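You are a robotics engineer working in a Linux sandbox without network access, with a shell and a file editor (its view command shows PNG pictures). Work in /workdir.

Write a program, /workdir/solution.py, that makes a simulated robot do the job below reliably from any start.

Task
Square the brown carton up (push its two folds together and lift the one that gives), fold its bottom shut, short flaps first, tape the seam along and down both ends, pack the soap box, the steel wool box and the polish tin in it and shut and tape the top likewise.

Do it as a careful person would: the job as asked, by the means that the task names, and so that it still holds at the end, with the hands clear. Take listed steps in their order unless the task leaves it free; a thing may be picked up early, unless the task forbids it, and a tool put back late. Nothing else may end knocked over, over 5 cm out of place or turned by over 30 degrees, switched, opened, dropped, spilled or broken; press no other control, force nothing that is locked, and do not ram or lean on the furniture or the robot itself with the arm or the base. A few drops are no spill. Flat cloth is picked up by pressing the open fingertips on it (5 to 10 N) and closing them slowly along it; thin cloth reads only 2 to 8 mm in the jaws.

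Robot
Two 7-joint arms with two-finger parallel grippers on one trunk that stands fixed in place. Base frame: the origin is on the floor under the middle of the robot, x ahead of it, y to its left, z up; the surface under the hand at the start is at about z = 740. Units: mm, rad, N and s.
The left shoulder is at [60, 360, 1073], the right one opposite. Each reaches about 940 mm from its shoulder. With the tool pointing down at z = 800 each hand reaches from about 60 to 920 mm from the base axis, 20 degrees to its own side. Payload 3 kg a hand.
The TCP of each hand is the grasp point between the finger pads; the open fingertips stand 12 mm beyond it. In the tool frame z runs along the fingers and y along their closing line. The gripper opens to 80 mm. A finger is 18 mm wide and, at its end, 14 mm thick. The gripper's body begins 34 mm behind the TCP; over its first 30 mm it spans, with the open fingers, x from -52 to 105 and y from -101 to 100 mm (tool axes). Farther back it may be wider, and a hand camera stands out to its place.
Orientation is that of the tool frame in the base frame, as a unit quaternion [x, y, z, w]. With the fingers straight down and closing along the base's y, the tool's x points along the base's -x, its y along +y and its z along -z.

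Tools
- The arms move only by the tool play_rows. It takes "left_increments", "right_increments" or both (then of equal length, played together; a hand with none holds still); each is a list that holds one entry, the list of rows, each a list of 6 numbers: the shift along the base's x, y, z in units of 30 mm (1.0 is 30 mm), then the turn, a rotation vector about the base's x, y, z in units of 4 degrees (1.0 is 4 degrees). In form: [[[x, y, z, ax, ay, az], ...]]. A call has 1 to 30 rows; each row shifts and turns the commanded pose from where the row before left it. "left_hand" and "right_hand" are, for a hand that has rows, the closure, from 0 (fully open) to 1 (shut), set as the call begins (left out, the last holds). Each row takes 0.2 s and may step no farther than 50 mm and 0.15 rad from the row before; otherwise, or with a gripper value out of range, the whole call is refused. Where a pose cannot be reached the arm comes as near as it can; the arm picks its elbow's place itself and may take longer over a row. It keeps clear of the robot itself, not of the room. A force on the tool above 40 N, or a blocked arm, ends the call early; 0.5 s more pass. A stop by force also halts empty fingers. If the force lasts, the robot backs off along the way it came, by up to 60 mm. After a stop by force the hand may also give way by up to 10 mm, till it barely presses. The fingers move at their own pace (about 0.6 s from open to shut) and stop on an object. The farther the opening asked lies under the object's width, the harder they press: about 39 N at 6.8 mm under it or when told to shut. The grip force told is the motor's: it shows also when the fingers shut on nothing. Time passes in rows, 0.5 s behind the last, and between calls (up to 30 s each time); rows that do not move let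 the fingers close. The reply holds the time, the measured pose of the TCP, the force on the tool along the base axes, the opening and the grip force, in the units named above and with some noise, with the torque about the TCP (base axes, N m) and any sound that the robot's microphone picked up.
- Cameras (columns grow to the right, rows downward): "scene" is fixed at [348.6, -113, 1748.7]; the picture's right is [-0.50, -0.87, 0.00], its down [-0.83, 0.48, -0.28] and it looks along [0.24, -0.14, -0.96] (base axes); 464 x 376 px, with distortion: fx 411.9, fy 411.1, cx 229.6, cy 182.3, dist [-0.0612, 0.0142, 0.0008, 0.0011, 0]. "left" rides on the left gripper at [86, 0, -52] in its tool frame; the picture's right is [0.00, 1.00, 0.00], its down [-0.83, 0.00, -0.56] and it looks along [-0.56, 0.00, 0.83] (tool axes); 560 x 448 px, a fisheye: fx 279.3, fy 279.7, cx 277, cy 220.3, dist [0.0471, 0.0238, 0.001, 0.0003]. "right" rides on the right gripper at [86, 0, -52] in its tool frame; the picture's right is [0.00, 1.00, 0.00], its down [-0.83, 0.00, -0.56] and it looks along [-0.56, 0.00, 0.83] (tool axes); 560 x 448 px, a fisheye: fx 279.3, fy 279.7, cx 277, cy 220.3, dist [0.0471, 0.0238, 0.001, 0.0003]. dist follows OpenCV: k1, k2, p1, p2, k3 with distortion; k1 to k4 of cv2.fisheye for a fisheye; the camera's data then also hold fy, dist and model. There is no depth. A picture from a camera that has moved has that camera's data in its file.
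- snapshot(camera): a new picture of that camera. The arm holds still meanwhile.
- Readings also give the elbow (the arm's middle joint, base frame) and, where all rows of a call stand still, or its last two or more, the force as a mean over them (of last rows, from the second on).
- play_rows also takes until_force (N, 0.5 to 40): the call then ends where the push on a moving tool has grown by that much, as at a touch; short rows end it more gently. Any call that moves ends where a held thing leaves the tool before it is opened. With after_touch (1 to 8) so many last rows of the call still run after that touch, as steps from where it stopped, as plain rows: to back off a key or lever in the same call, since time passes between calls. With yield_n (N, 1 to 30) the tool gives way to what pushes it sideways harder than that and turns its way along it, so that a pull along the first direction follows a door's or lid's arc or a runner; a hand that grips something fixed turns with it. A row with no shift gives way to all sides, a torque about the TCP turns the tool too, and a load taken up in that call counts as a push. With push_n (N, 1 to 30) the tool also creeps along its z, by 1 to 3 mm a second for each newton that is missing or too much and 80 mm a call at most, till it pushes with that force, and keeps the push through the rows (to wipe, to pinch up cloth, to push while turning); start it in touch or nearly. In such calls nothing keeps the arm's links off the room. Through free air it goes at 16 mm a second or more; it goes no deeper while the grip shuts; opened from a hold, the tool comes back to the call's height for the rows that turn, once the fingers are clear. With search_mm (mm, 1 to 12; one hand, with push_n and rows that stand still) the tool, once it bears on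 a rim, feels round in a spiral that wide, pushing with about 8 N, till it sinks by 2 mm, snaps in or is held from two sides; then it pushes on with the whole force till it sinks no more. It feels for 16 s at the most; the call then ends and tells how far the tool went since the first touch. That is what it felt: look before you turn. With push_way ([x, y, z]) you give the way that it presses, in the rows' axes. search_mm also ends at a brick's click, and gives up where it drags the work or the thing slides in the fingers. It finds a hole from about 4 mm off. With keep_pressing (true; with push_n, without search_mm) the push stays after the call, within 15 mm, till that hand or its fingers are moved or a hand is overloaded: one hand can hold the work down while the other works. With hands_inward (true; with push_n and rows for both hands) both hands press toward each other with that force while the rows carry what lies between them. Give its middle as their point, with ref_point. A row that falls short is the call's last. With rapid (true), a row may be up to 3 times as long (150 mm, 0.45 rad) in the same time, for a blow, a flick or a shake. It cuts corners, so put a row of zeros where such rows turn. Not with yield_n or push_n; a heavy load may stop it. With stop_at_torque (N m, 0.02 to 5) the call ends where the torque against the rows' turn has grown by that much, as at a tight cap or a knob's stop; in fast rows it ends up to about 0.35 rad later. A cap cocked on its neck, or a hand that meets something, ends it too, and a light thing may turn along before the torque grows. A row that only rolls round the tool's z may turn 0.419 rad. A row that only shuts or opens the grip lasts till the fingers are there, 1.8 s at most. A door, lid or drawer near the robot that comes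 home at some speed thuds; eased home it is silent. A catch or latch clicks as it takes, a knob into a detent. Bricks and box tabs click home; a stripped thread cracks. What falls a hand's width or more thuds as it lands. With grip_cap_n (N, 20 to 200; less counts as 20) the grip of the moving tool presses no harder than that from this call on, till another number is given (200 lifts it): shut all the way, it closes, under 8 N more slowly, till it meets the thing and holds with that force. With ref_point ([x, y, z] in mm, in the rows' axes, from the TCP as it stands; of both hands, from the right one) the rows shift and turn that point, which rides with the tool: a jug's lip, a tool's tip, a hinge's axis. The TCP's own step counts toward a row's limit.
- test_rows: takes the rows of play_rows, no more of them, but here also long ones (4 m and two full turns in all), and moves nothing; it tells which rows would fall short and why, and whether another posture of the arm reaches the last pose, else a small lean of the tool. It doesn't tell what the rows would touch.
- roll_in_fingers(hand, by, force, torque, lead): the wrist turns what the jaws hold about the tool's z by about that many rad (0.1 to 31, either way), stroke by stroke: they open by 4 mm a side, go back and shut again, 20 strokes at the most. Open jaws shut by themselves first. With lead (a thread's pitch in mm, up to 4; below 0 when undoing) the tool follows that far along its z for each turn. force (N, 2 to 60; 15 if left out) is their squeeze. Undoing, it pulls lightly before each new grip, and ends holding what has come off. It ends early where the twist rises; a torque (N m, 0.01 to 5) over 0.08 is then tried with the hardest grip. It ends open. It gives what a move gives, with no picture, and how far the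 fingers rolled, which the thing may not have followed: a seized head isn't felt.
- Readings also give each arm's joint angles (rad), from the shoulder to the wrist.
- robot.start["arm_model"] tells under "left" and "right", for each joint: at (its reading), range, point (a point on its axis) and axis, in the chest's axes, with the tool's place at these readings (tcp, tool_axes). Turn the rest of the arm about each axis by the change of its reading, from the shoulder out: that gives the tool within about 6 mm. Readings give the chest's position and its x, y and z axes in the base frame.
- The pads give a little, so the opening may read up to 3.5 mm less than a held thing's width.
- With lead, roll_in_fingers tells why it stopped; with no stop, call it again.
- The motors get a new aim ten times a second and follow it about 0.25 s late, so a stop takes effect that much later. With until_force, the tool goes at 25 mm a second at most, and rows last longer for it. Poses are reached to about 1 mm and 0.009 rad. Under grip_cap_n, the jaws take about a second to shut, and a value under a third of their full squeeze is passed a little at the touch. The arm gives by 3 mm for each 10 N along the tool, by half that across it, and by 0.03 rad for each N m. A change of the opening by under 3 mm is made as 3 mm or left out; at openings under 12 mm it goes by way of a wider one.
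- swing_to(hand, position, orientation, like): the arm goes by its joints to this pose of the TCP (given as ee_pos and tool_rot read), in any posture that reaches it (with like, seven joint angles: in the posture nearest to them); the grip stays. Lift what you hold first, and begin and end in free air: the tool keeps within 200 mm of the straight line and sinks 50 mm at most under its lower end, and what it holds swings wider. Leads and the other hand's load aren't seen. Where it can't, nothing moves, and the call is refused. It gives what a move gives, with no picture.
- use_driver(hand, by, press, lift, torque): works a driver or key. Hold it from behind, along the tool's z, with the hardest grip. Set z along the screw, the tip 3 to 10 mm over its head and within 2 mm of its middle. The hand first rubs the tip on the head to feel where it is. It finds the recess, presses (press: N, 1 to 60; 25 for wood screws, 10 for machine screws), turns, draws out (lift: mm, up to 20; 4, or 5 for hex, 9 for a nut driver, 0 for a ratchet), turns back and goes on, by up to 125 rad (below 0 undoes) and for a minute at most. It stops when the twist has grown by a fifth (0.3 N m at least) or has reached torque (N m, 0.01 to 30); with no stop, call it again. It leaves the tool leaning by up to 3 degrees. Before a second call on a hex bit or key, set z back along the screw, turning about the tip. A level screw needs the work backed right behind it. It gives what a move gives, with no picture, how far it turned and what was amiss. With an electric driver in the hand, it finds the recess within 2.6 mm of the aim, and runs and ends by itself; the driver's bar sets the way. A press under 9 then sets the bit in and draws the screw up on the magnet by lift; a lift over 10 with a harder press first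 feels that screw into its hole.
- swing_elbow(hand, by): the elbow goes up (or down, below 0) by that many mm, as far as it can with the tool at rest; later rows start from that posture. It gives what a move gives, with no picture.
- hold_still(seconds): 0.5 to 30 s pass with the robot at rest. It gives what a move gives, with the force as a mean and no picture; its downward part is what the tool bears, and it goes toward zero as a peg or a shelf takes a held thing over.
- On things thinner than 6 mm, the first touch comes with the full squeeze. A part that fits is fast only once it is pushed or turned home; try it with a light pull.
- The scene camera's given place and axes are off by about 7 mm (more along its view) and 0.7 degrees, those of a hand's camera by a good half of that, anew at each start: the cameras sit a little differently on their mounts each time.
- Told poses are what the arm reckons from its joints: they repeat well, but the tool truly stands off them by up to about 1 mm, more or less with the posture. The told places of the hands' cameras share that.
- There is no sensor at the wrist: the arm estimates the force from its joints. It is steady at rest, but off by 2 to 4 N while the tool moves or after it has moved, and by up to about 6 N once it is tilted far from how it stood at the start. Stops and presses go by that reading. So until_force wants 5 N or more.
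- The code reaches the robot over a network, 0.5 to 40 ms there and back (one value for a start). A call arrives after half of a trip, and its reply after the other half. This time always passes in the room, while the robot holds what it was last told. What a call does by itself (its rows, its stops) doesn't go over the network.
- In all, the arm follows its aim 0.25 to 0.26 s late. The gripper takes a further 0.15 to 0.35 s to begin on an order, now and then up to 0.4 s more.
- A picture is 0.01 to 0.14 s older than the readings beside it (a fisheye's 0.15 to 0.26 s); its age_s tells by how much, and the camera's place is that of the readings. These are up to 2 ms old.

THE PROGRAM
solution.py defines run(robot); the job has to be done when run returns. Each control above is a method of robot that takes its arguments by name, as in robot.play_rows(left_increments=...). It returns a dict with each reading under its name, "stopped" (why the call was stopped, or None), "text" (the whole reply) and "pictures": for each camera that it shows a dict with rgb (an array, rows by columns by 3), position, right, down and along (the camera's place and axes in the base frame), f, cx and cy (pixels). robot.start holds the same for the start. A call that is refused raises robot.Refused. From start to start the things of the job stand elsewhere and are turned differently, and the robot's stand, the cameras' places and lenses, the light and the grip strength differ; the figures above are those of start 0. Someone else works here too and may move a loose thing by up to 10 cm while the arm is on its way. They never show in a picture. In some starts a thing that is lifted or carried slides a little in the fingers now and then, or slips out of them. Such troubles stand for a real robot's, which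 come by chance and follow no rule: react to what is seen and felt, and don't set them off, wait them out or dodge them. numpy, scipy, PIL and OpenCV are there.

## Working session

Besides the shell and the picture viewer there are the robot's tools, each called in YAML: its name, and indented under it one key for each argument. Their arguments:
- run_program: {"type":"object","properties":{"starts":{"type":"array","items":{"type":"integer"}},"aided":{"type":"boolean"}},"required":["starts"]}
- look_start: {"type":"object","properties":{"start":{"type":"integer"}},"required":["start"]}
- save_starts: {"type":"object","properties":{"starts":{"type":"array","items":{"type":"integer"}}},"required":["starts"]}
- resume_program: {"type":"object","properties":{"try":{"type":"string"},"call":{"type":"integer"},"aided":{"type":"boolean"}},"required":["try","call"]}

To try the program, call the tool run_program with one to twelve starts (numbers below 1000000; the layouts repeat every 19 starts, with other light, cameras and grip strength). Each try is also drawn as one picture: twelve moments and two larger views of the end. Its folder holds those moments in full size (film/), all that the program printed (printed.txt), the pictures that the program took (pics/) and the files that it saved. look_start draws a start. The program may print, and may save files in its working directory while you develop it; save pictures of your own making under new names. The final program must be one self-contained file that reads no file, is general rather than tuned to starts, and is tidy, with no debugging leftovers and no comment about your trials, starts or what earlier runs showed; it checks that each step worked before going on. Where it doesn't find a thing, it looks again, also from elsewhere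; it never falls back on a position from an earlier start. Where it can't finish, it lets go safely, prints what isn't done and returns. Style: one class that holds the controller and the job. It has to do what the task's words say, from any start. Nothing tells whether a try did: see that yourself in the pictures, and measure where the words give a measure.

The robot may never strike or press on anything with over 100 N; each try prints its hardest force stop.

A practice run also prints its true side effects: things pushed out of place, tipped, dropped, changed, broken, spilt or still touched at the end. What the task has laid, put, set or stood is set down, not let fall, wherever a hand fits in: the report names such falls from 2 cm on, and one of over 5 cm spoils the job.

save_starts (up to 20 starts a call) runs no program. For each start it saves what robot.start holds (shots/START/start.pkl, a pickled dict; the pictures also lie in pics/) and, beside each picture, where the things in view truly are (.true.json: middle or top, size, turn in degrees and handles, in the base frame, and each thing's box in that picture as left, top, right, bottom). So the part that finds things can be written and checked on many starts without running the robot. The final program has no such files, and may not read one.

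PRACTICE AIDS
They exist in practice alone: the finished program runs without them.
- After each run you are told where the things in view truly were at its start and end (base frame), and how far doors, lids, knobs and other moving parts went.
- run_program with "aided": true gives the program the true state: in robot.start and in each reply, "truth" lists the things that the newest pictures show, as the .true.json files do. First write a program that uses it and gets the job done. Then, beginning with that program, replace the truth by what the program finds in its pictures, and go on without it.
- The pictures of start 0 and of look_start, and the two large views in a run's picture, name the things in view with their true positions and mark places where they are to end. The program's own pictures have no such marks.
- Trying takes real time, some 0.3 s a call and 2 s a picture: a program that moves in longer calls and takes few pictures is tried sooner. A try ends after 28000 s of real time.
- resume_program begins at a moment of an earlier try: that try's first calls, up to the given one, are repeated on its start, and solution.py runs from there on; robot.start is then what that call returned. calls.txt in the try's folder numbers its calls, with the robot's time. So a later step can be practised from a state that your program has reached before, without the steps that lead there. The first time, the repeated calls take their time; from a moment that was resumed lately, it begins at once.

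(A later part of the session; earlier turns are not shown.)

```bash
cd /workdir && cat dev/a_head.py dev/b_motion.py
```

```text
"""Sets up a flat carton, tapes its bottom, packs three goods in it and tapes its top.

Lengths are in mm and angles in degrees. A pose is a pair (position, rotation matrix) in the base
frame. On the carton, `along` is the way of its long walls and `across` points to the left of that.
"""
import itertools
from collections import namedtuple
from contextlib import suppress

import cv2
import numpy as np
from scipy.optimize import least_squares, minimize
from scipy.spatial.transform import Rotation


def unit(v):
    return np.asarray(v, float) / np.linalg.norm(v)


def sin(deg):
    return np.sin(np.radians(deg))


def cos(deg):
    return np.cos(np.radians(deg))


def wrap(deg, period=360.0):
    return (deg + period / 2) % period - period / 2


def heading(deg):
    return np.array([cos(deg), sin(deg), 0.0])


def bearing(v):
    return np.degrees(np.arctan2(v[..., 1], v[..., 0]))


def turn(axis, deg):
    return Rotation.from_rotvec(unit(axis) * np.radians(deg)).as_matrix()


def ring(radius, height=0.0):
    return np.array([radius * heading(deg) + height * Z for deg in range(0, 360, 10)])


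def corners(half, height):
    return np.array(list(itertools.product((-1, 1), repeat=3))) * half + height * Z


def area(points):
    return cv2.contourArea(cv2.convexHull(points[:, :2].astype(np.float32)))


def crossing(lines):
    """The point nearest to all these lines, each given by two of its points."""
    squares = [np.eye(3) - np.outer(unit(b - a), unit(b - a)) for a, b in lines]
    return np.linalg.solve(sum(squares), sum(square @ a for square, (a, _) in zip(squares, lines)))


def lattice(xs, ys, z):
    return np.stack(np.meshgrid(xs, ys, [z], indexing='ij'), -1)[:, :, 0].astype(float)


def tool(z, x):
    """The tool's rotation with the fingers along z and the camera on the side of x."""
    z = unit(z)
    x = unit(x - z * np.dot(x, z))
    return np.column_stack([x, np.cross(z, x), z])


def placed(point, rot, offset=(0, 0, 0)):
    """The pose that brings the fingertips' middle, or the tool's point at `offset` from it, to `point`."""
    return point - rot @ (TIP * Z + offset), rot


def shifted(pose, by):
    return pose[0] + by, pose[1]


X, Y, Z = np.eye(3)
TABLE = 740.0
TRIES = 4

# The robot: the side of each hand, how far the fingertips stand beyond the TCP, the arms' best
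# posture, and the place and turn of the carton at which both arms get all round it.
HANDS = {'left': 1, 'right': -1}
TIP = 12.0
DOWN = tool(-Z, -X)
ELBOW_UP = [0.55, -0.3, 0.0, 2.45, 0.0, 0.97, -0.2]
HANDY_SPOT, HANDY_YAW = np.array([512.0, 10.0, TABLE]), 15.0
LEAN = 25.0

# The carton: half its inner length and width, its board, the heights of its walls and flaps.
HALF_L, HALF_W, BOARD = 110.0, 75.0, 3.5
LONG_WALL, SHORT_WALL, FLAP = 101.0, 94.0, 76.0
HALF_TUBE = LONG_WALL / 2 + FLAP
STANCES = {'lying': turn(X, 90), 'bottom up': np.eye(3), 'on end': turn(Y, 90), 'upright': np.eye(3)}

# Its walls are `skew` off square; `flaps` are the bends of the far, near, left and right flap in work.
Carton = namedtuple('Carton', 'centre yaw stance skew flaps')
FLAT, OPEN, SHUT = 88.0, (0, 0, 0, 0), (90, 90, 90, 90)
SET = 0.585  # the share of a bend that a flap keeps

# The tape gun lying on its side, from under the middle of its roll; x runs from handle to nose.
GUN_PARTS = 'tape roll', 'gun handle'
GUN_HANDLE = np.array([-126.5, -24.0, 29.0])
GUN_GRIP = np.array([-72.5, -24.5, 29.0])
GUN_NOSE = np.array([114.0, -24.5, 0.0])
ROLLER_IN_HAND = DOWN.T @ ([103.5, -58.0, 28.0] - GUN_GRIP)
HANDLE, ROLLER, TAIL_TO_ROLL = 22.0, 12.0, 190.0
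GUN_READY = 20, 45, 76, -140  # where it is turned upright beside the carton: along, up, slope, across

GOODS = {'soap box': (90.0, 50.0, 34.0), 'steel wool box': (100.0, 52.0, 40.0), 'polish tin': (56.0, 56.0, 32.0)}

# Colours as seen against the table: hue, its tolerance, least and greatest saturation.
BROWN, BROWN_OR_TAPE, RED_OR_TAPE = (-53, 14, 0.24, 0.55), (-56, 18, 0.2, 1.1), (-33, 41, 0.2, 3)
YELLOW, BLUE, RED = (-82, 10, 0.6, 3), (132, 30, 0.3, 3), (-9, 17, 0.5, 3)
GREY, METAL = (0, 181, -1, 0.14), (0, 181, -1, 0.28)

# What is found by its colour: the colour, and points that span the part which has it.
LOOKS = {
    'flat carton': (BROWN, corners((HALF_L + HALF_W, HALF_TUBE, 5), 6)),
    'soap box': (YELLOW, corners((45, 25, 17), 17)),
    'steel wool box': (BLUE, corners((50, 26, 20), 20)),
    'polish tin': (RED, ring(25, 32)),
    'tape roll': (RED, ring(38, 53)),
    'gun handle': (RED, corners((65, 9, 12), 29)),
}

BORDER = np.array([(1, 0, 1), (0, 0, 1), (-1, 0, 1), (-1, 0, 0), (-1, 0, -1), (0, 0, -1), (1, 0, -1), (1, 0, 0)])
ACROSS = np.arange(-14, 15)
FAIR_MATCH, CLEAR_MATCH = 1.2, 1.45


class Trouble(Exception):
    """A step did not work."""


class Packer:
    """The controller and the job."""

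    def __init__(self, robot):
        self.robot = robot
        self.readings = dict(robot.start)
        self.aim = {hand: self.pose(hand) for hand in HANDS}
        self.mounts = {camera: np.zeros(6) for camera in (*HANDS, 'scene')}
        self.spot = self.flat_spot = HANDY_SPOT
        self.edge = self.rightmost = self.carton = self.gun_home = None
        self.places = {}
        self.aside = {}
        self.held = {}
        self.packed = set()
        self.knocks = 0

    # ---------------------------------------------------------------- moving

    def pose(self, hand):
        return (np.array(self.readings[hand + '_ee_pos'], float),
                Rotation.from_quat(self.readings[hand + '_tool_rot']).as_matrix())

    def width(self, hand):
        return self.readings[hand + '_width']

    def call(self, control, aim, **arguments):
        """Runs a control that should bring the hands to `aim`."""
        try:
            self.readings.update(control(**arguments))
        except self.robot.Refused as refusal:
            raise Trouble(refusal) from None
        if self.readings['stopped'] or 'out of reach' in self.readings['text']:
            self.aim = {hand: self.pose(hand) for hand in HANDS}
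            self.knocks += 'passed its limit' in self.readings['text']
            raise Trouble(self.readings['stopped'] or 'a pose was out of reach')
        self.aim.update(aim)

    def play(self, path, grip=None, guard=None):
        """Plays one station a row. Both hands always get rows, so that a resting one keeps its push."""
        for first in range(0, len(path), 30):
            stations = [self.aim, *path[first:first + 30]]
            arguments = {hand + '_hand': float(np.clip(1 - width / 80, 0, 1)) for hand, width in (grip or {}).items()}
            if guard:
                arguments['until_force'] = guard
            for hand in HANDS:
                poses = [station[hand] for station in stations]
                arguments[hand + '_increments'] = [[
                    np.r_[(p1 - p0) / 30, Rotation.from_matrix(r1 @ r0.T).as_rotvec(degrees=True) / 4].tolist()
                    for (p0, r0), (p1, r1) in zip(poses, poses[1:])]]
            self.call(self.robot.play_rows, stations[-1], **arguments)

    def move(self, *stations, step=45, twist=8.0, rest=1, grip=None, guard=None):
        """Goes through stations ({hand: pose}) at `step` mm and `twist` degrees a row at most.

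        `grip` gives new openings. With `guard` it goes slowly, and a touch of that many N is a Trouble.
        """
        path, now = [], dict(self.aim)
        for station in stations:
            legs = {hand: (p - now[hand][0], Rotation.from_matrix(r @ now[hand][1].T).as_rotvec())
                    for hand, (p, r) in {**now, **station}.items()}
            rows = int(max(max(np.linalg.norm(d) / step, np.degrees(np.linalg.norm(w)) / twist)
                           for d, w in legs.values())) + 1
            path += [{hand: (now[hand][0] + d * t, Rotation.from_rotvec(w * t).as_matrix() @ now[hand][1])
                      for hand, (d, w) in legs.items()} for t in np.arange(1, rows + 1) / rows]
            now.update(station)
        self.play(path + [now] * rest, grip, guard)

    def by(self, **shifts):
        """The station that lies at these shifts from the hands' present aims."""
        return {hand: shifted(self.aim[hand], shift) for hand, shift in shifts.items()}

    def grip(self, hand, width):
        self.move(rest=5, grip={hand: width})

    def wait(self, seconds):
        self.move(rest=5 * seconds)

    def settle(self, hand):
        """Brings the arm back to its elbow-up posture, from which it drifts while it works."""
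        position, rot = self.aim[hand]
        self.call(self.robot.swing_to, {}, hand=hand, position=position.tolist(),
                  orientation=Rotation.from_matrix(rot).as_quat().tolist(), like=ELBOW_UP)

    def lookout(self, hand, height, aside=140, inward=40, ahead=-85):
        """A pose from which this hand's camera looks down on the work from the robot's side."""
        return self.spot + [ahead, aside * HANDS[hand], height], turn(Z, -inward * HANDS[hand]) @ DOWN

    def stand_by(self, height, hands=HANDS, **view):
        self.move({hand: self.lookout(hand, height, **view) for hand in hands}, grip={hand: 80 for hand in hands})
        for hand in hands:
            self.settle(hand)
```

```bash
cd /workdir && cat dev/c_see.py
```

```text
    # ---------------------------------------------------------------- pictures

    def look(self, *cameras):
        """Takes pictures, by default with both hands."""
        return [self.develop(camera, self.robot.snapshot(camera=camera)['pictures'][camera])
                for camera in cameras or HANDS]

    def develop(self, camera, picture):
        """Adds the tint (log red/green, log blue/green, log brightness, less the table's) and the hands as boxes."""
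        logs = np.log(cv2.GaussianBlur(np.asarray(picture['rgb'], np.float32), (0, 0), 0.8) + 12)
        tint = np.dstack([logs[..., 0] - logs[..., 1], logs[..., 2] - logs[..., 1], logs.mean(2)])
        pixels = tint[:300:4, 40:-40:4].reshape(-1, 3)
        pixels = pixels[pixels[:, 2] > np.percentile(pixels[:, 2], 80) - 0.7]
        table = np.array([0.02, -0.08, 0.0])
        for reach in (0.22, 0.14, 0.08, 0.06):
            alike = np.linalg.norm(pixels[:, :2] - table[:2], axis=1) < reach
            if alike.sum() > 50:
                table = np.median(pixels[alike], 0)
        hands = []
        for hand in HANDS:
            p, rot = self.pose(hand)
            finger = self.width(hand) / 2 + 16
            for centre, half in (((0, 0, -70), (33, 105, 38)), ((0, 0, -200), (52, 52, 92)),
                                 ((0, finger, -11), (13, 19, 26)), ((0, -finger, -11), (13, 19, 26))):
                hands.append((p + rot @ centre, rot, np.array(half)))
        return {**picture, 'camera': camera, 'tint': (tint - table).astype(np.float32), 'hands': hands}

    def eye(self, picture, mounts=None):
        """The camera's pose, corrected for how it sits on its mount."""
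        mount = (mounts or self.mounts)[picture['camera']]
        axes = np.column_stack([picture['right'], picture['down'], picture['along']])
        return picture['position'] + axes @ mount[:3], axes @ cv2.Rodrigues(np.radians(mount[3:]))[0]

    def project(self, picture, points, mounts=None):
        position, axes = self.eye(picture, mounts)
        x, y, z = np.moveaxis((points - position) @ axes, -1, 0)
        k = picture['dist']
        if picture['model'] == 'fisheye':
            radius = np.hypot(x, y) + 1e-9
            angle = np.arctan2(radius, z)
            scale = angle * np.polyval([*k[3::-1], 1], np.minimum(angle, 1.3) ** 2) / radius
        else:
            z = np.maximum(z, 1)
            scale = np.polyval([k[1], k[0], 1], np.minimum((x * x + y * y) / z ** 2, 1)) / z
        return np.stack([picture['f'] * scale * x + picture['cx'], picture['fy'] * scale * y + picture['cy']], -1)

    def visible(self, picture, points, boxes=()):
        """Tells which points lie in the picture with no hand and no box (centre, axes, half size) before them."""
        position = self.eye(picture)[0]
        size = np.array(picture['tint'].shape[1::-1])
        off = self.project(picture, points) - size / 2
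        seen = (np.abs(off) < size / 2 - 4).all(-1) & (np.linalg.norm(off, axis=-1) < 0.56 * size[0])
        short = 1 - 0.5 / np.linalg.norm(points - position, axis=-1)
        for centre, axes, half in [*boxes, *picture['hands']]:
            start, way = (position - centre) @ axes, (points - position) @ axes + 1e-9
            cuts = np.array([(-half - start) / way, (half - start) / way])
            enters, leaves = cuts.min(0).max(-1), cuts.max(0).min(-1)
            seen &= (enters > leaves) | (enters > short) | (leaves < 0)
        return seen

    @staticmethod
    def sample(picture, pixels):
        return cv2.remap(picture['tint'], pixels.astype(np.float32), None, cv2.INTER_LINEAR)

    def tint_at(self, picture, points):
        return self.sample(picture, self.project(picture, points))

    @staticmethod
    def coloured(tint, colour):
        hue, tolerance, least, most = colour
        saturation = np.hypot(tint[..., 0], tint[..., 1])
        return (np.abs(wrap(bearing(tint) - hue)) < tolerance) & (saturation > least) & (saturation < most)

    # ---------------------------------------------------------------- finding things

    def patches(self, picture, plane, colour, least_width, paler=1):
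        """The outlines of a colour's patches, as they seem to lie in a level plane."""
        cell = plane[1, 0, 0] - plane[0, 0, 0]
        mask = self.coloured(self.tint_at(picture, plane) * paler, colour).astype(np.uint8)
        for operation, width in ((cv2.MORPH_CLOSE, 9), (cv2.MORPH_OPEN, least_width)):
            mask = cv2.morphologyEx(mask, operation, cv2.getStructuringElement(cv2.MORPH_ELLIPSE, (int(width / cell) | 1,) * 2))
        return [plane[patch[:, 0, 1], patch[:, 0, 0]] for patch in cv2.findContours(mask, cv2.RETR_EXTERNAL, cv2.CHAIN_APPROX_SIMPLE)[0]]

    def sight(self, name, pictures, around=(600, 0, TABLE), reach=(400, 800)):
        """Fits a thing's outline to each patch of its colour. Returns the best (place, yaw), if one fits."""
        colour, shape = LOOKS[name]
        cell = max(reach) / 260
        top = around[2] + shape[:, 2].max()
        plane = lattice(*[np.arange(mid - half, mid + half, cell) for mid, half in zip(around, reach)], top)
        ways = ring(1).T
        size = area(shape) ** 0.5
        best, least = None, 3 + size / 20 + np.ptp(shape[:, 2]) / 10
        for picture, paler in itertools.product(pictures, (1, 0.72)):
            position = self.eye(picture)[0]

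            def misfit(guess, extent):
                rays = shape @ turn(Z, guess[2]).T + [*guess[:2], around[2]] - position
                return ((position + rays * (top - position[2]) / rays[:, 2:]) @ ways).max(0) - extent

            for patch in self.patches(picture, plane, colour, size / 10, paler):
                if not 0.6 < area(patch) ** 0.5 / size < 2:
                    continue
                seen = (patch @ ways).max(0)
                middle = 2 * (ways * seen).mean(1)[:2]
                guesses = [[*middle - 2 * (ways * misfit([*middle, yaw], seen)).mean(1)[:2], yaw] for yaw in range(0, 180, 15)]
                fit = least_squares(misfit, min(guesses, key=lambda guess: np.abs(misfit(guess, seen)).sum()),
                                    loss='soft_l1', args=[seen])
                if np.abs(fit.fun).mean() < least:
                    best, least = (np.array([*fit.x[:2], around[2]]), fit.x[2]), np.abs(fit.fun).mean()
        return best or name == 'polish tin' and self.sight_rim(pictures[0], around, reach)

    def sight_rim(self, picture, around, reach):
        """Finds the tin by its round rim: upside down it is as grey as the table."""
        width, _, height = GOODS['polish tin']
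        plane = lattice(*[np.arange(mid - half, mid + half) for mid, half in zip(around, reach)], around[2] + height)
        tint = cv2.blur(self.tint_at(picture, plane), (3, 3))
        by_x, by_y = np.gradient(tint[..., 2])
        slope = by_x + 1j * by_y
        edges = slope ** 2 / (np.abs(slope) ** 2 + 2e-5)
        roundness = sum((np.roll(edges, (-round(x), -round(y)), (0, 1)) * (x - 1j * y) / (x + 1j * y)).real / 36
                        for x, y, _ in ring(width / 2 - 1)) * self.coloured(cv2.blur(tint, (31, 31)), METAL)
        top = plane.reshape(-1, 3)[roundness.argmax()]
        return (top - height * Z, 0.0) if roundness.max() > 0.75 and self.visible(picture, top) else None

    def find(self, name, hand):
        """Looks for a thing where it was last seen, then over the whole table from other places."""
        found = name in self.places and self.sight(name, self.look(hand), self.places[name][0], (300, 300))
        for aside, inward, ahead in ((270, 0, -60), (300, -35, -20), (250, 35, -60), (280, 0, 50)):
            if not found:
                self.move(self.by(**{hand: (TABLE + 350 - self.aim[hand][0][2]) * Z}),
                          {hand: self.lookout(hand, 350, aside, inward, ahead)})
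                found = self.sight(name, self.look(hand, 'scene'))
        if not found:
            self.places.pop(name, None)
            raise Trouble(f'the {name} is nowhere to be seen')
        self.places[name] = found

    def find_fallen(self, name):
        """Finds a good that fell. It may rest on something: it lies at the height at which two views agree."""
        self.find(name, 'left')
        place, pictures = self.places[name][0], []
        for side in (-70, 70):
            self.move({'left': (place + [-10, side, 240], DOWN)})
            pictures += self.look('left')
        pairs = [[self.sight(name, [picture], place + rise * Z, (200, 200)) for picture in pictures] for rise in range(0, 45, 7)]
        self.places[name] = min(filter(all, pairs), key=lambda pair: np.linalg.norm(pair[0][0] - pair[1][0]),
                                default=[self.places[name]])[0]

    def sight_gun(self, pictures):
        """Finds the tape gun however it rests. Returns the tail end of its handle and the way from there to its roll."""
        plane = lattice(np.arange(50, 1100, 2), np.arange(-900, 450, 2), TABLE)
        sticks, guns = [[] for _ in pictures], []
        for picture, found in zip(pictures, sticks):
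            for patch in self.patches(picture, plane, RED, 12):
                middle, sides, angle = cv2.minAreaRect(patch[:, :2].astype(np.float32))
                if max(sides) > max(90, 1.7 * min(sides)):
                    half = (max(sides) / 2 - 3) * heading(angle + 90 * np.argmax(sides))
                    rays = [(self.eye(picture)[0], [*middle, TABLE] + end * half) for end in (-1, 1)]
                    found += [rays, rays[::-1]]
        for two_views in itertools.combinations(sticks, 2):
            for pair in itertools.product(*two_views):
                tail, neck = (crossing(rays) for rays in zip(*pair))
                if 90 < np.linalg.norm(neck - tail) < 160:
                    middle = (tail + neck) / 2
                    rise = np.clip(unit(neck - tail)[2], *(TABLE + np.array([29, 56]) - middle[2]) / (TAIL_TO_ROLL - 65))
                    way = unit(heading(bearing(neck - tail)) * max(1 - rise ** 2, 0.1) ** 0.5 + rise * Z)
                    guns.append((middle - 65 * way, way, np.linspace(tail, neck, 12)[None]))
        if not guns:
            raise Trouble('the tape gun is nowhere to be seen')

        def shows(points, colour):
            return np.mean([self.coloured(self.tint_at(picture, points), colour)
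                            & self.visible(picture, points, self.boards(self.carton._replace(flaps=SHUT))) for picture in pictures])

        def likeness(tail, way, handle):
            roll = np.array([tail + TAIL_TO_ROLL * way + ring(radius) for radius in range(10, 70, 10)])
            return shows(handle, RED) + shows(roll, RED_OR_TAPE) * np.mean(roll[..., 0] > self.edge)

        return max(guns, key=lambda gun: likeness(*gun))[:2]

    def survey(self):
        """Finds the things and the table's free part, and chooses where to work and where the goods wait."""
        self.stand_by(350, aside=170, inward=0, ahead=-60)
        pictures = self.look()
        self.move({'left': self.lookout('left', 350, 380, 0, -40), 'right': self.lookout('right', 350, 310, 0, -40)})
        pictures += self.look(*HANDS, 'scene')
        self.places = {name: found for name in LOOKS if (found := self.sight(name, pictures))}
        for name in ('tape roll', 'gun handle', *GOODS):
            if name not in self.places:
                self.find(name, 'left' if name in GOODS else 'right')
        self.rightmost = self.places['gun handle'][0][1] - 25  # beyond the gun there is a wall

        cells = lattice(np.arange(250, 850, 4), np.arange(-150, 750, 4), TABLE)
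        seen, taken = np.zeros((2, *cells.shape[:2]), bool)
        for picture in pictures[0], pictures[2]:
            tint, visible = self.tint_at(picture, cells), self.visible(picture, cells)
            seen |= visible
            taken |= visible & ~(self.coloured(cv2.blur(tint, (3, 3)), GREY) & (tint[..., 2] > -0.9))
        count, labels = cv2.connectedComponents((seen & ~taken).astype(np.uint8), connectivity=4)
        if count < 2:
            raise Trouble('the table is not to be seen')
        free = labels == np.bincount(labels[labels > 0]).argmax()
        self.edge = np.percentile(cells[free.argmax(0), 0, 0][free.any(0)], 20)
        self.spot = np.maximum(HANDY_SPOT, (self.edge + HALF_L) * X)
        self.flat_spot = np.maximum(self.spot - HALF_W * Y, [self.edge + HALF_TUBE + 28, self.places['tape roll'][0][1] + 375, 0])

        room = cv2.distanceTransform(np.pad(free, 1).astype(np.uint8), cv2.DIST_L2, 5)[1:-1, 1:-1] * 4
        spots = cells[(room > 68) & (cells[..., 0] > 435) & (cells[..., 1] > self.flat_spot[1] + 415)]
        chosen = []
        for _ in GOODS:
            if not len(spots):
                raise Trouble('there is no room to put the goods aside')
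            chosen.append(spots[np.argmin(spots @ [0.3, 1, 0])])
            spots = spots[np.linalg.norm(spots - chosen[-1], axis=1) > 120]
        self.aside = min((dict(zip(GOODS, order)) for order in itertools.permutations(chosen)),
                         key=lambda aside: sum(np.square(aside[name] - self.places[name][0]).sum() for name in GOODS))

    # ---------------------------------------------------------------- measuring the carton

    @staticmethod
    def boards(carton):
        """The carton as boxes: the wall, the flap in work and the other flap of each side."""
        parts = []
        for k, angle in enumerate(carton.flaps):
            middle, out, half, height = ((HALF_L * X, heading(-carton.skew), HALF_W, SHORT_WALL) if k < 2 else
                                         (HALF_W * heading(90 - carton.skew), Y, HALF_L, LONG_WALL))
            middle, out = (-1) ** k * (middle + out * BOARD / 2), (-1) ** k * out
            hinge = np.array([-out[1], out[0], 0])
            parts.append((middle, [hinge, out, Z], (half, BOARD / 2, height / 2)))
            for up, bend in ((Z, angle), (-Z, 90 if carton.stance == 'upright' else 0)):
                way, normal = up * cos(bend) - out * sin(bend), up * sin(bend) + out * cos(bend)
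                parts.append((middle + (up * height + way * FLAP) / 2, [hinge, normal, way], (half - 3, BOARD / 2, FLAP / 2)))
        frame = turn(Z, carton.yaw) @ STANCES[carton.stance]
        boxes = [(frame @ centre, frame @ np.transpose(axes), np.array(half)) for centre, axes, half in parts]
        lowest = min(centre[2] - np.abs(axes[2]) @ half for centre, axes, half in boxes)
        return [(carton.centre + centre - lowest * Z, axes, half) for centre, axes, half in boxes]

    def silhouettes(self, pictures, carton):
        """Draws the carton as each picture would show it, at half size."""
        outlines = np.array([centre + BORDER * half @ axes.T for centre, axes, half in self.boards(carton)])
        masks = np.zeros((len(pictures), *pictures[0]['tint'][::2, ::2, 0].shape), np.uint8)
        for picture, mask in zip(pictures, masks):
            for outline in (self.project(picture, outlines) * 8).astype(np.int32):
                cv2.fillPoly(mask, [outline], 1, shift=4)
        return masks

    def edges(self, pictures, models, only=range(12)):
        """Follows the visible edges of the first model (carton, cameras' mounts).

        Returns for points on them how strong an edge the pictures show at ACROSS pixels from there,
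        and by how many pixels that way the same points lie in the other models.
        """
        boxes = self.boards(models[0][0])
        board, local = [], []
        for k, (axis, other), side, face in itertools.product(only, ((X, Z), (Z, X)), (-1, 1), (-Y, Y)):
            half = boxes[k][2]
            for place in np.linspace(-1, 1, int(half @ axis / 5))[1:-1]:
                point = (place * axis + side * other) * half
                board.append(k)
                local.append([point + face * half, point + face * half + axis, point + 6 * side * other])

        def points(boards):
            centres, axes = (np.array([box[i] for box in boards])[board] for i in (0, 1))
            return centres + np.einsum('nij,nkj->kni', axes, local)

        here, onward, beyond = points(boxes)
        others = [(points(self.boards(carton))[0], mounts) for carton, mounts in models]
        joined = np.any([(np.abs((beyond - centre) @ axes) < half).all(1) for centre, axes, half in boxes], 0)
        strengths, shifts = [np.zeros((1, len(ACROSS)))], [np.zeros((1, len(models)))]
        for picture in pictures:
            seen = self.visible(picture, here, boxes) & ~joined
            if seen.any():
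                pixels, further = self.project(picture, np.array([here[seen], onward[seen]]), models[0][1])
                normal = (further - pixels)[:, ::-1] * [1, -1] / np.linalg.norm(further - pixels, axis=1)[:, None]
                before, after = (self.sample(picture, pixels[:, None] + (ACROSS[:, None] + d) * normal[:, None])
                                 for d in (-0.7, 0.7))
                contrast = np.square((after - before) * [20, 20, 10]).sum(2)
                strengths.append(contrast / (contrast + 1))
                shifts.append(np.transpose([((self.project(picture, there[seen], mounts) - pixels) * normal).sum(1)
                                            for there, mounts in others]))
        return np.vstack(strengths), np.vstack(shifts)[:, 1:]

    def fit(self, pictures, model, guess, spread):
        """Finds the numbers with which the model's edges lie on the pictures'. `spread` is how unsure each guess is."""
        numbers = np.array(guess, float)
        prior = np.diag(3 / np.square(spread))
        for widths in ((5, 3), (2, 1.5)):
            strength, shift = self.edges(pictures, [model(numbers + nudge) for nudge in [0, *np.eye(len(guess)) / 10]])
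            slope, change = shift * 10, np.zeros(len(guess))
            for width in np.repeat(widths, 25):
                weight = strength * np.exp(-0.5 * ((ACROSS - (slope @ change)[:, None]) / width) ** 2)
                change = np.linalg.solve((slope.T * weight.sum(1)) @ slope + prior,
                                         slope.T @ (weight @ ACROSS) + prior @ (guess - numbers))
            numbers += change
        return numbers

    def support(self, pictures, carton, only=range(12)):
        """How clearly the pictures show these boards' edges."""
        strength, _ = self.edges(pictures, [(carton, None)], only)
        return (strength[:, np.abs(ACROSS) < 2].mean(1) - strength.mean(1)).sum() / (len(strength) + 20)

    def measure(self, pictures, expected):
        """Fits the carton's silhouette, each open flap and then all edges. Returns it and how well it matches."""
        card = np.array([self.coloured(picture['tint'][::2, ::2], BROWN_OR_TAPE) for picture in pictures]) - 0.5
        loose = (2, 3, 0, 1) if expected.stance != 'lying' and min(expected.flaps) < 89 else ()

        def shaped(x, y, yaw, skew, *flaps):
            return Carton(np.array([x, y, TABLE]), expected.yaw + wrap(yaw - expected.yaw, 180), expected.stance, skew, flaps)

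        def mismatch(place):
            return -card[self.silhouettes(pictures, shaped(*place, *expected.flaps)) > 0].sum()

        def refined(place):
            numbers = np.r_[place, expected.flaps]
            for flaps in ((), loose, loose):
                for k in flaps:
                    numbers[4 + k] = max(range(-66, 106, 3), key=lambda angle: 0.03 * (abs(angle - expected.flaps[k]) < 8)
                                         + self.support(pictures, shaped(*numbers[:4 + k], angle, *numbers[5 + k:]), [3 * k + 1]))
                numbers = self.fit(pictures, lambda tried: (shaped(*tried), None), numbers, [6, 6, 3, 3] + [6 if flaps else 0.05] * 4)
            carton = shaped(*numbers)
            masks = self.silhouettes(pictures, carton)
            around = np.array([cv2.dilate(mask, np.ones((13, 13))) - mask for mask in masks])
            return carton, ((card * masks).sum() / (masks.sum() + 1) - (card * around).sum() / (around.sum() + 1)
                            + 2 * self.support(pictures, carton))

        simplex = np.vstack([np.zeros(4), np.diag([40, 40, 15, -8])]) + [*expected.centre[:2], expected.yaw, expected.skew]
        found = refined(simplex[0])
        for twist in (0, -45, 35):
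            if found[1] < CLEAR_MATCH:
                search = minimize(mismatch, simplex[0], method='Nelder-Mead',
                                  options={'initial_simplex': simplex + [0, 0, twist, 0], 'xatol': 0.7, 'fatol': 20})
                found = max(found, refined(search.x), key=lambda fitted: fitted[1])
        return found

    def locate(self, **changes):
        """Checks that the carton has changed in these ways, and measures it."""
        expected = self.carton._replace(**changes)
        carton, match = self.measure(self.look(), expected)
        if match < FAIR_MATCH:
            self.stand_by(400, aside=240, inward=30)
            carton, match = self.measure(self.look(), expected)
        if match < FAIR_MATCH:
            raise Trouble(f'the carton is not seen {expected.stance}')
        self.carton = carton

    def calibrate(self):
        """Learns how the cameras sit on the hands: however these turn, the flat carton must show in one place."""
        def model(numbers):
            carton = self.carton._replace(centre=np.r_[numbers[:2], TABLE], yaw=numbers[2], skew=numbers[3])
            return carton, {**self.mounts, 'left': numbers[4:10], 'right': numbers[10:]}

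        pictures = []
        for aside, inward, ahead in ((150, -15, -85), (150, 90, 0), (140, 40, -85)):
            self.move({hand: shifted(self.lookout(hand, 260, aside, inward, ahead), self.carton.centre - self.spot)
                       for hand in HANDS})
            pictures += self.look()
        guess = np.r_[self.carton.centre[:2], self.carton.yaw, FLAT, np.zeros(12)]
        self.carton, self.mounts = model(self.fit(pictures, model, guess, [8, 8, 3, 1] + [4, 4, 5, 0.4, 0.4, 0.4] * 2))
```

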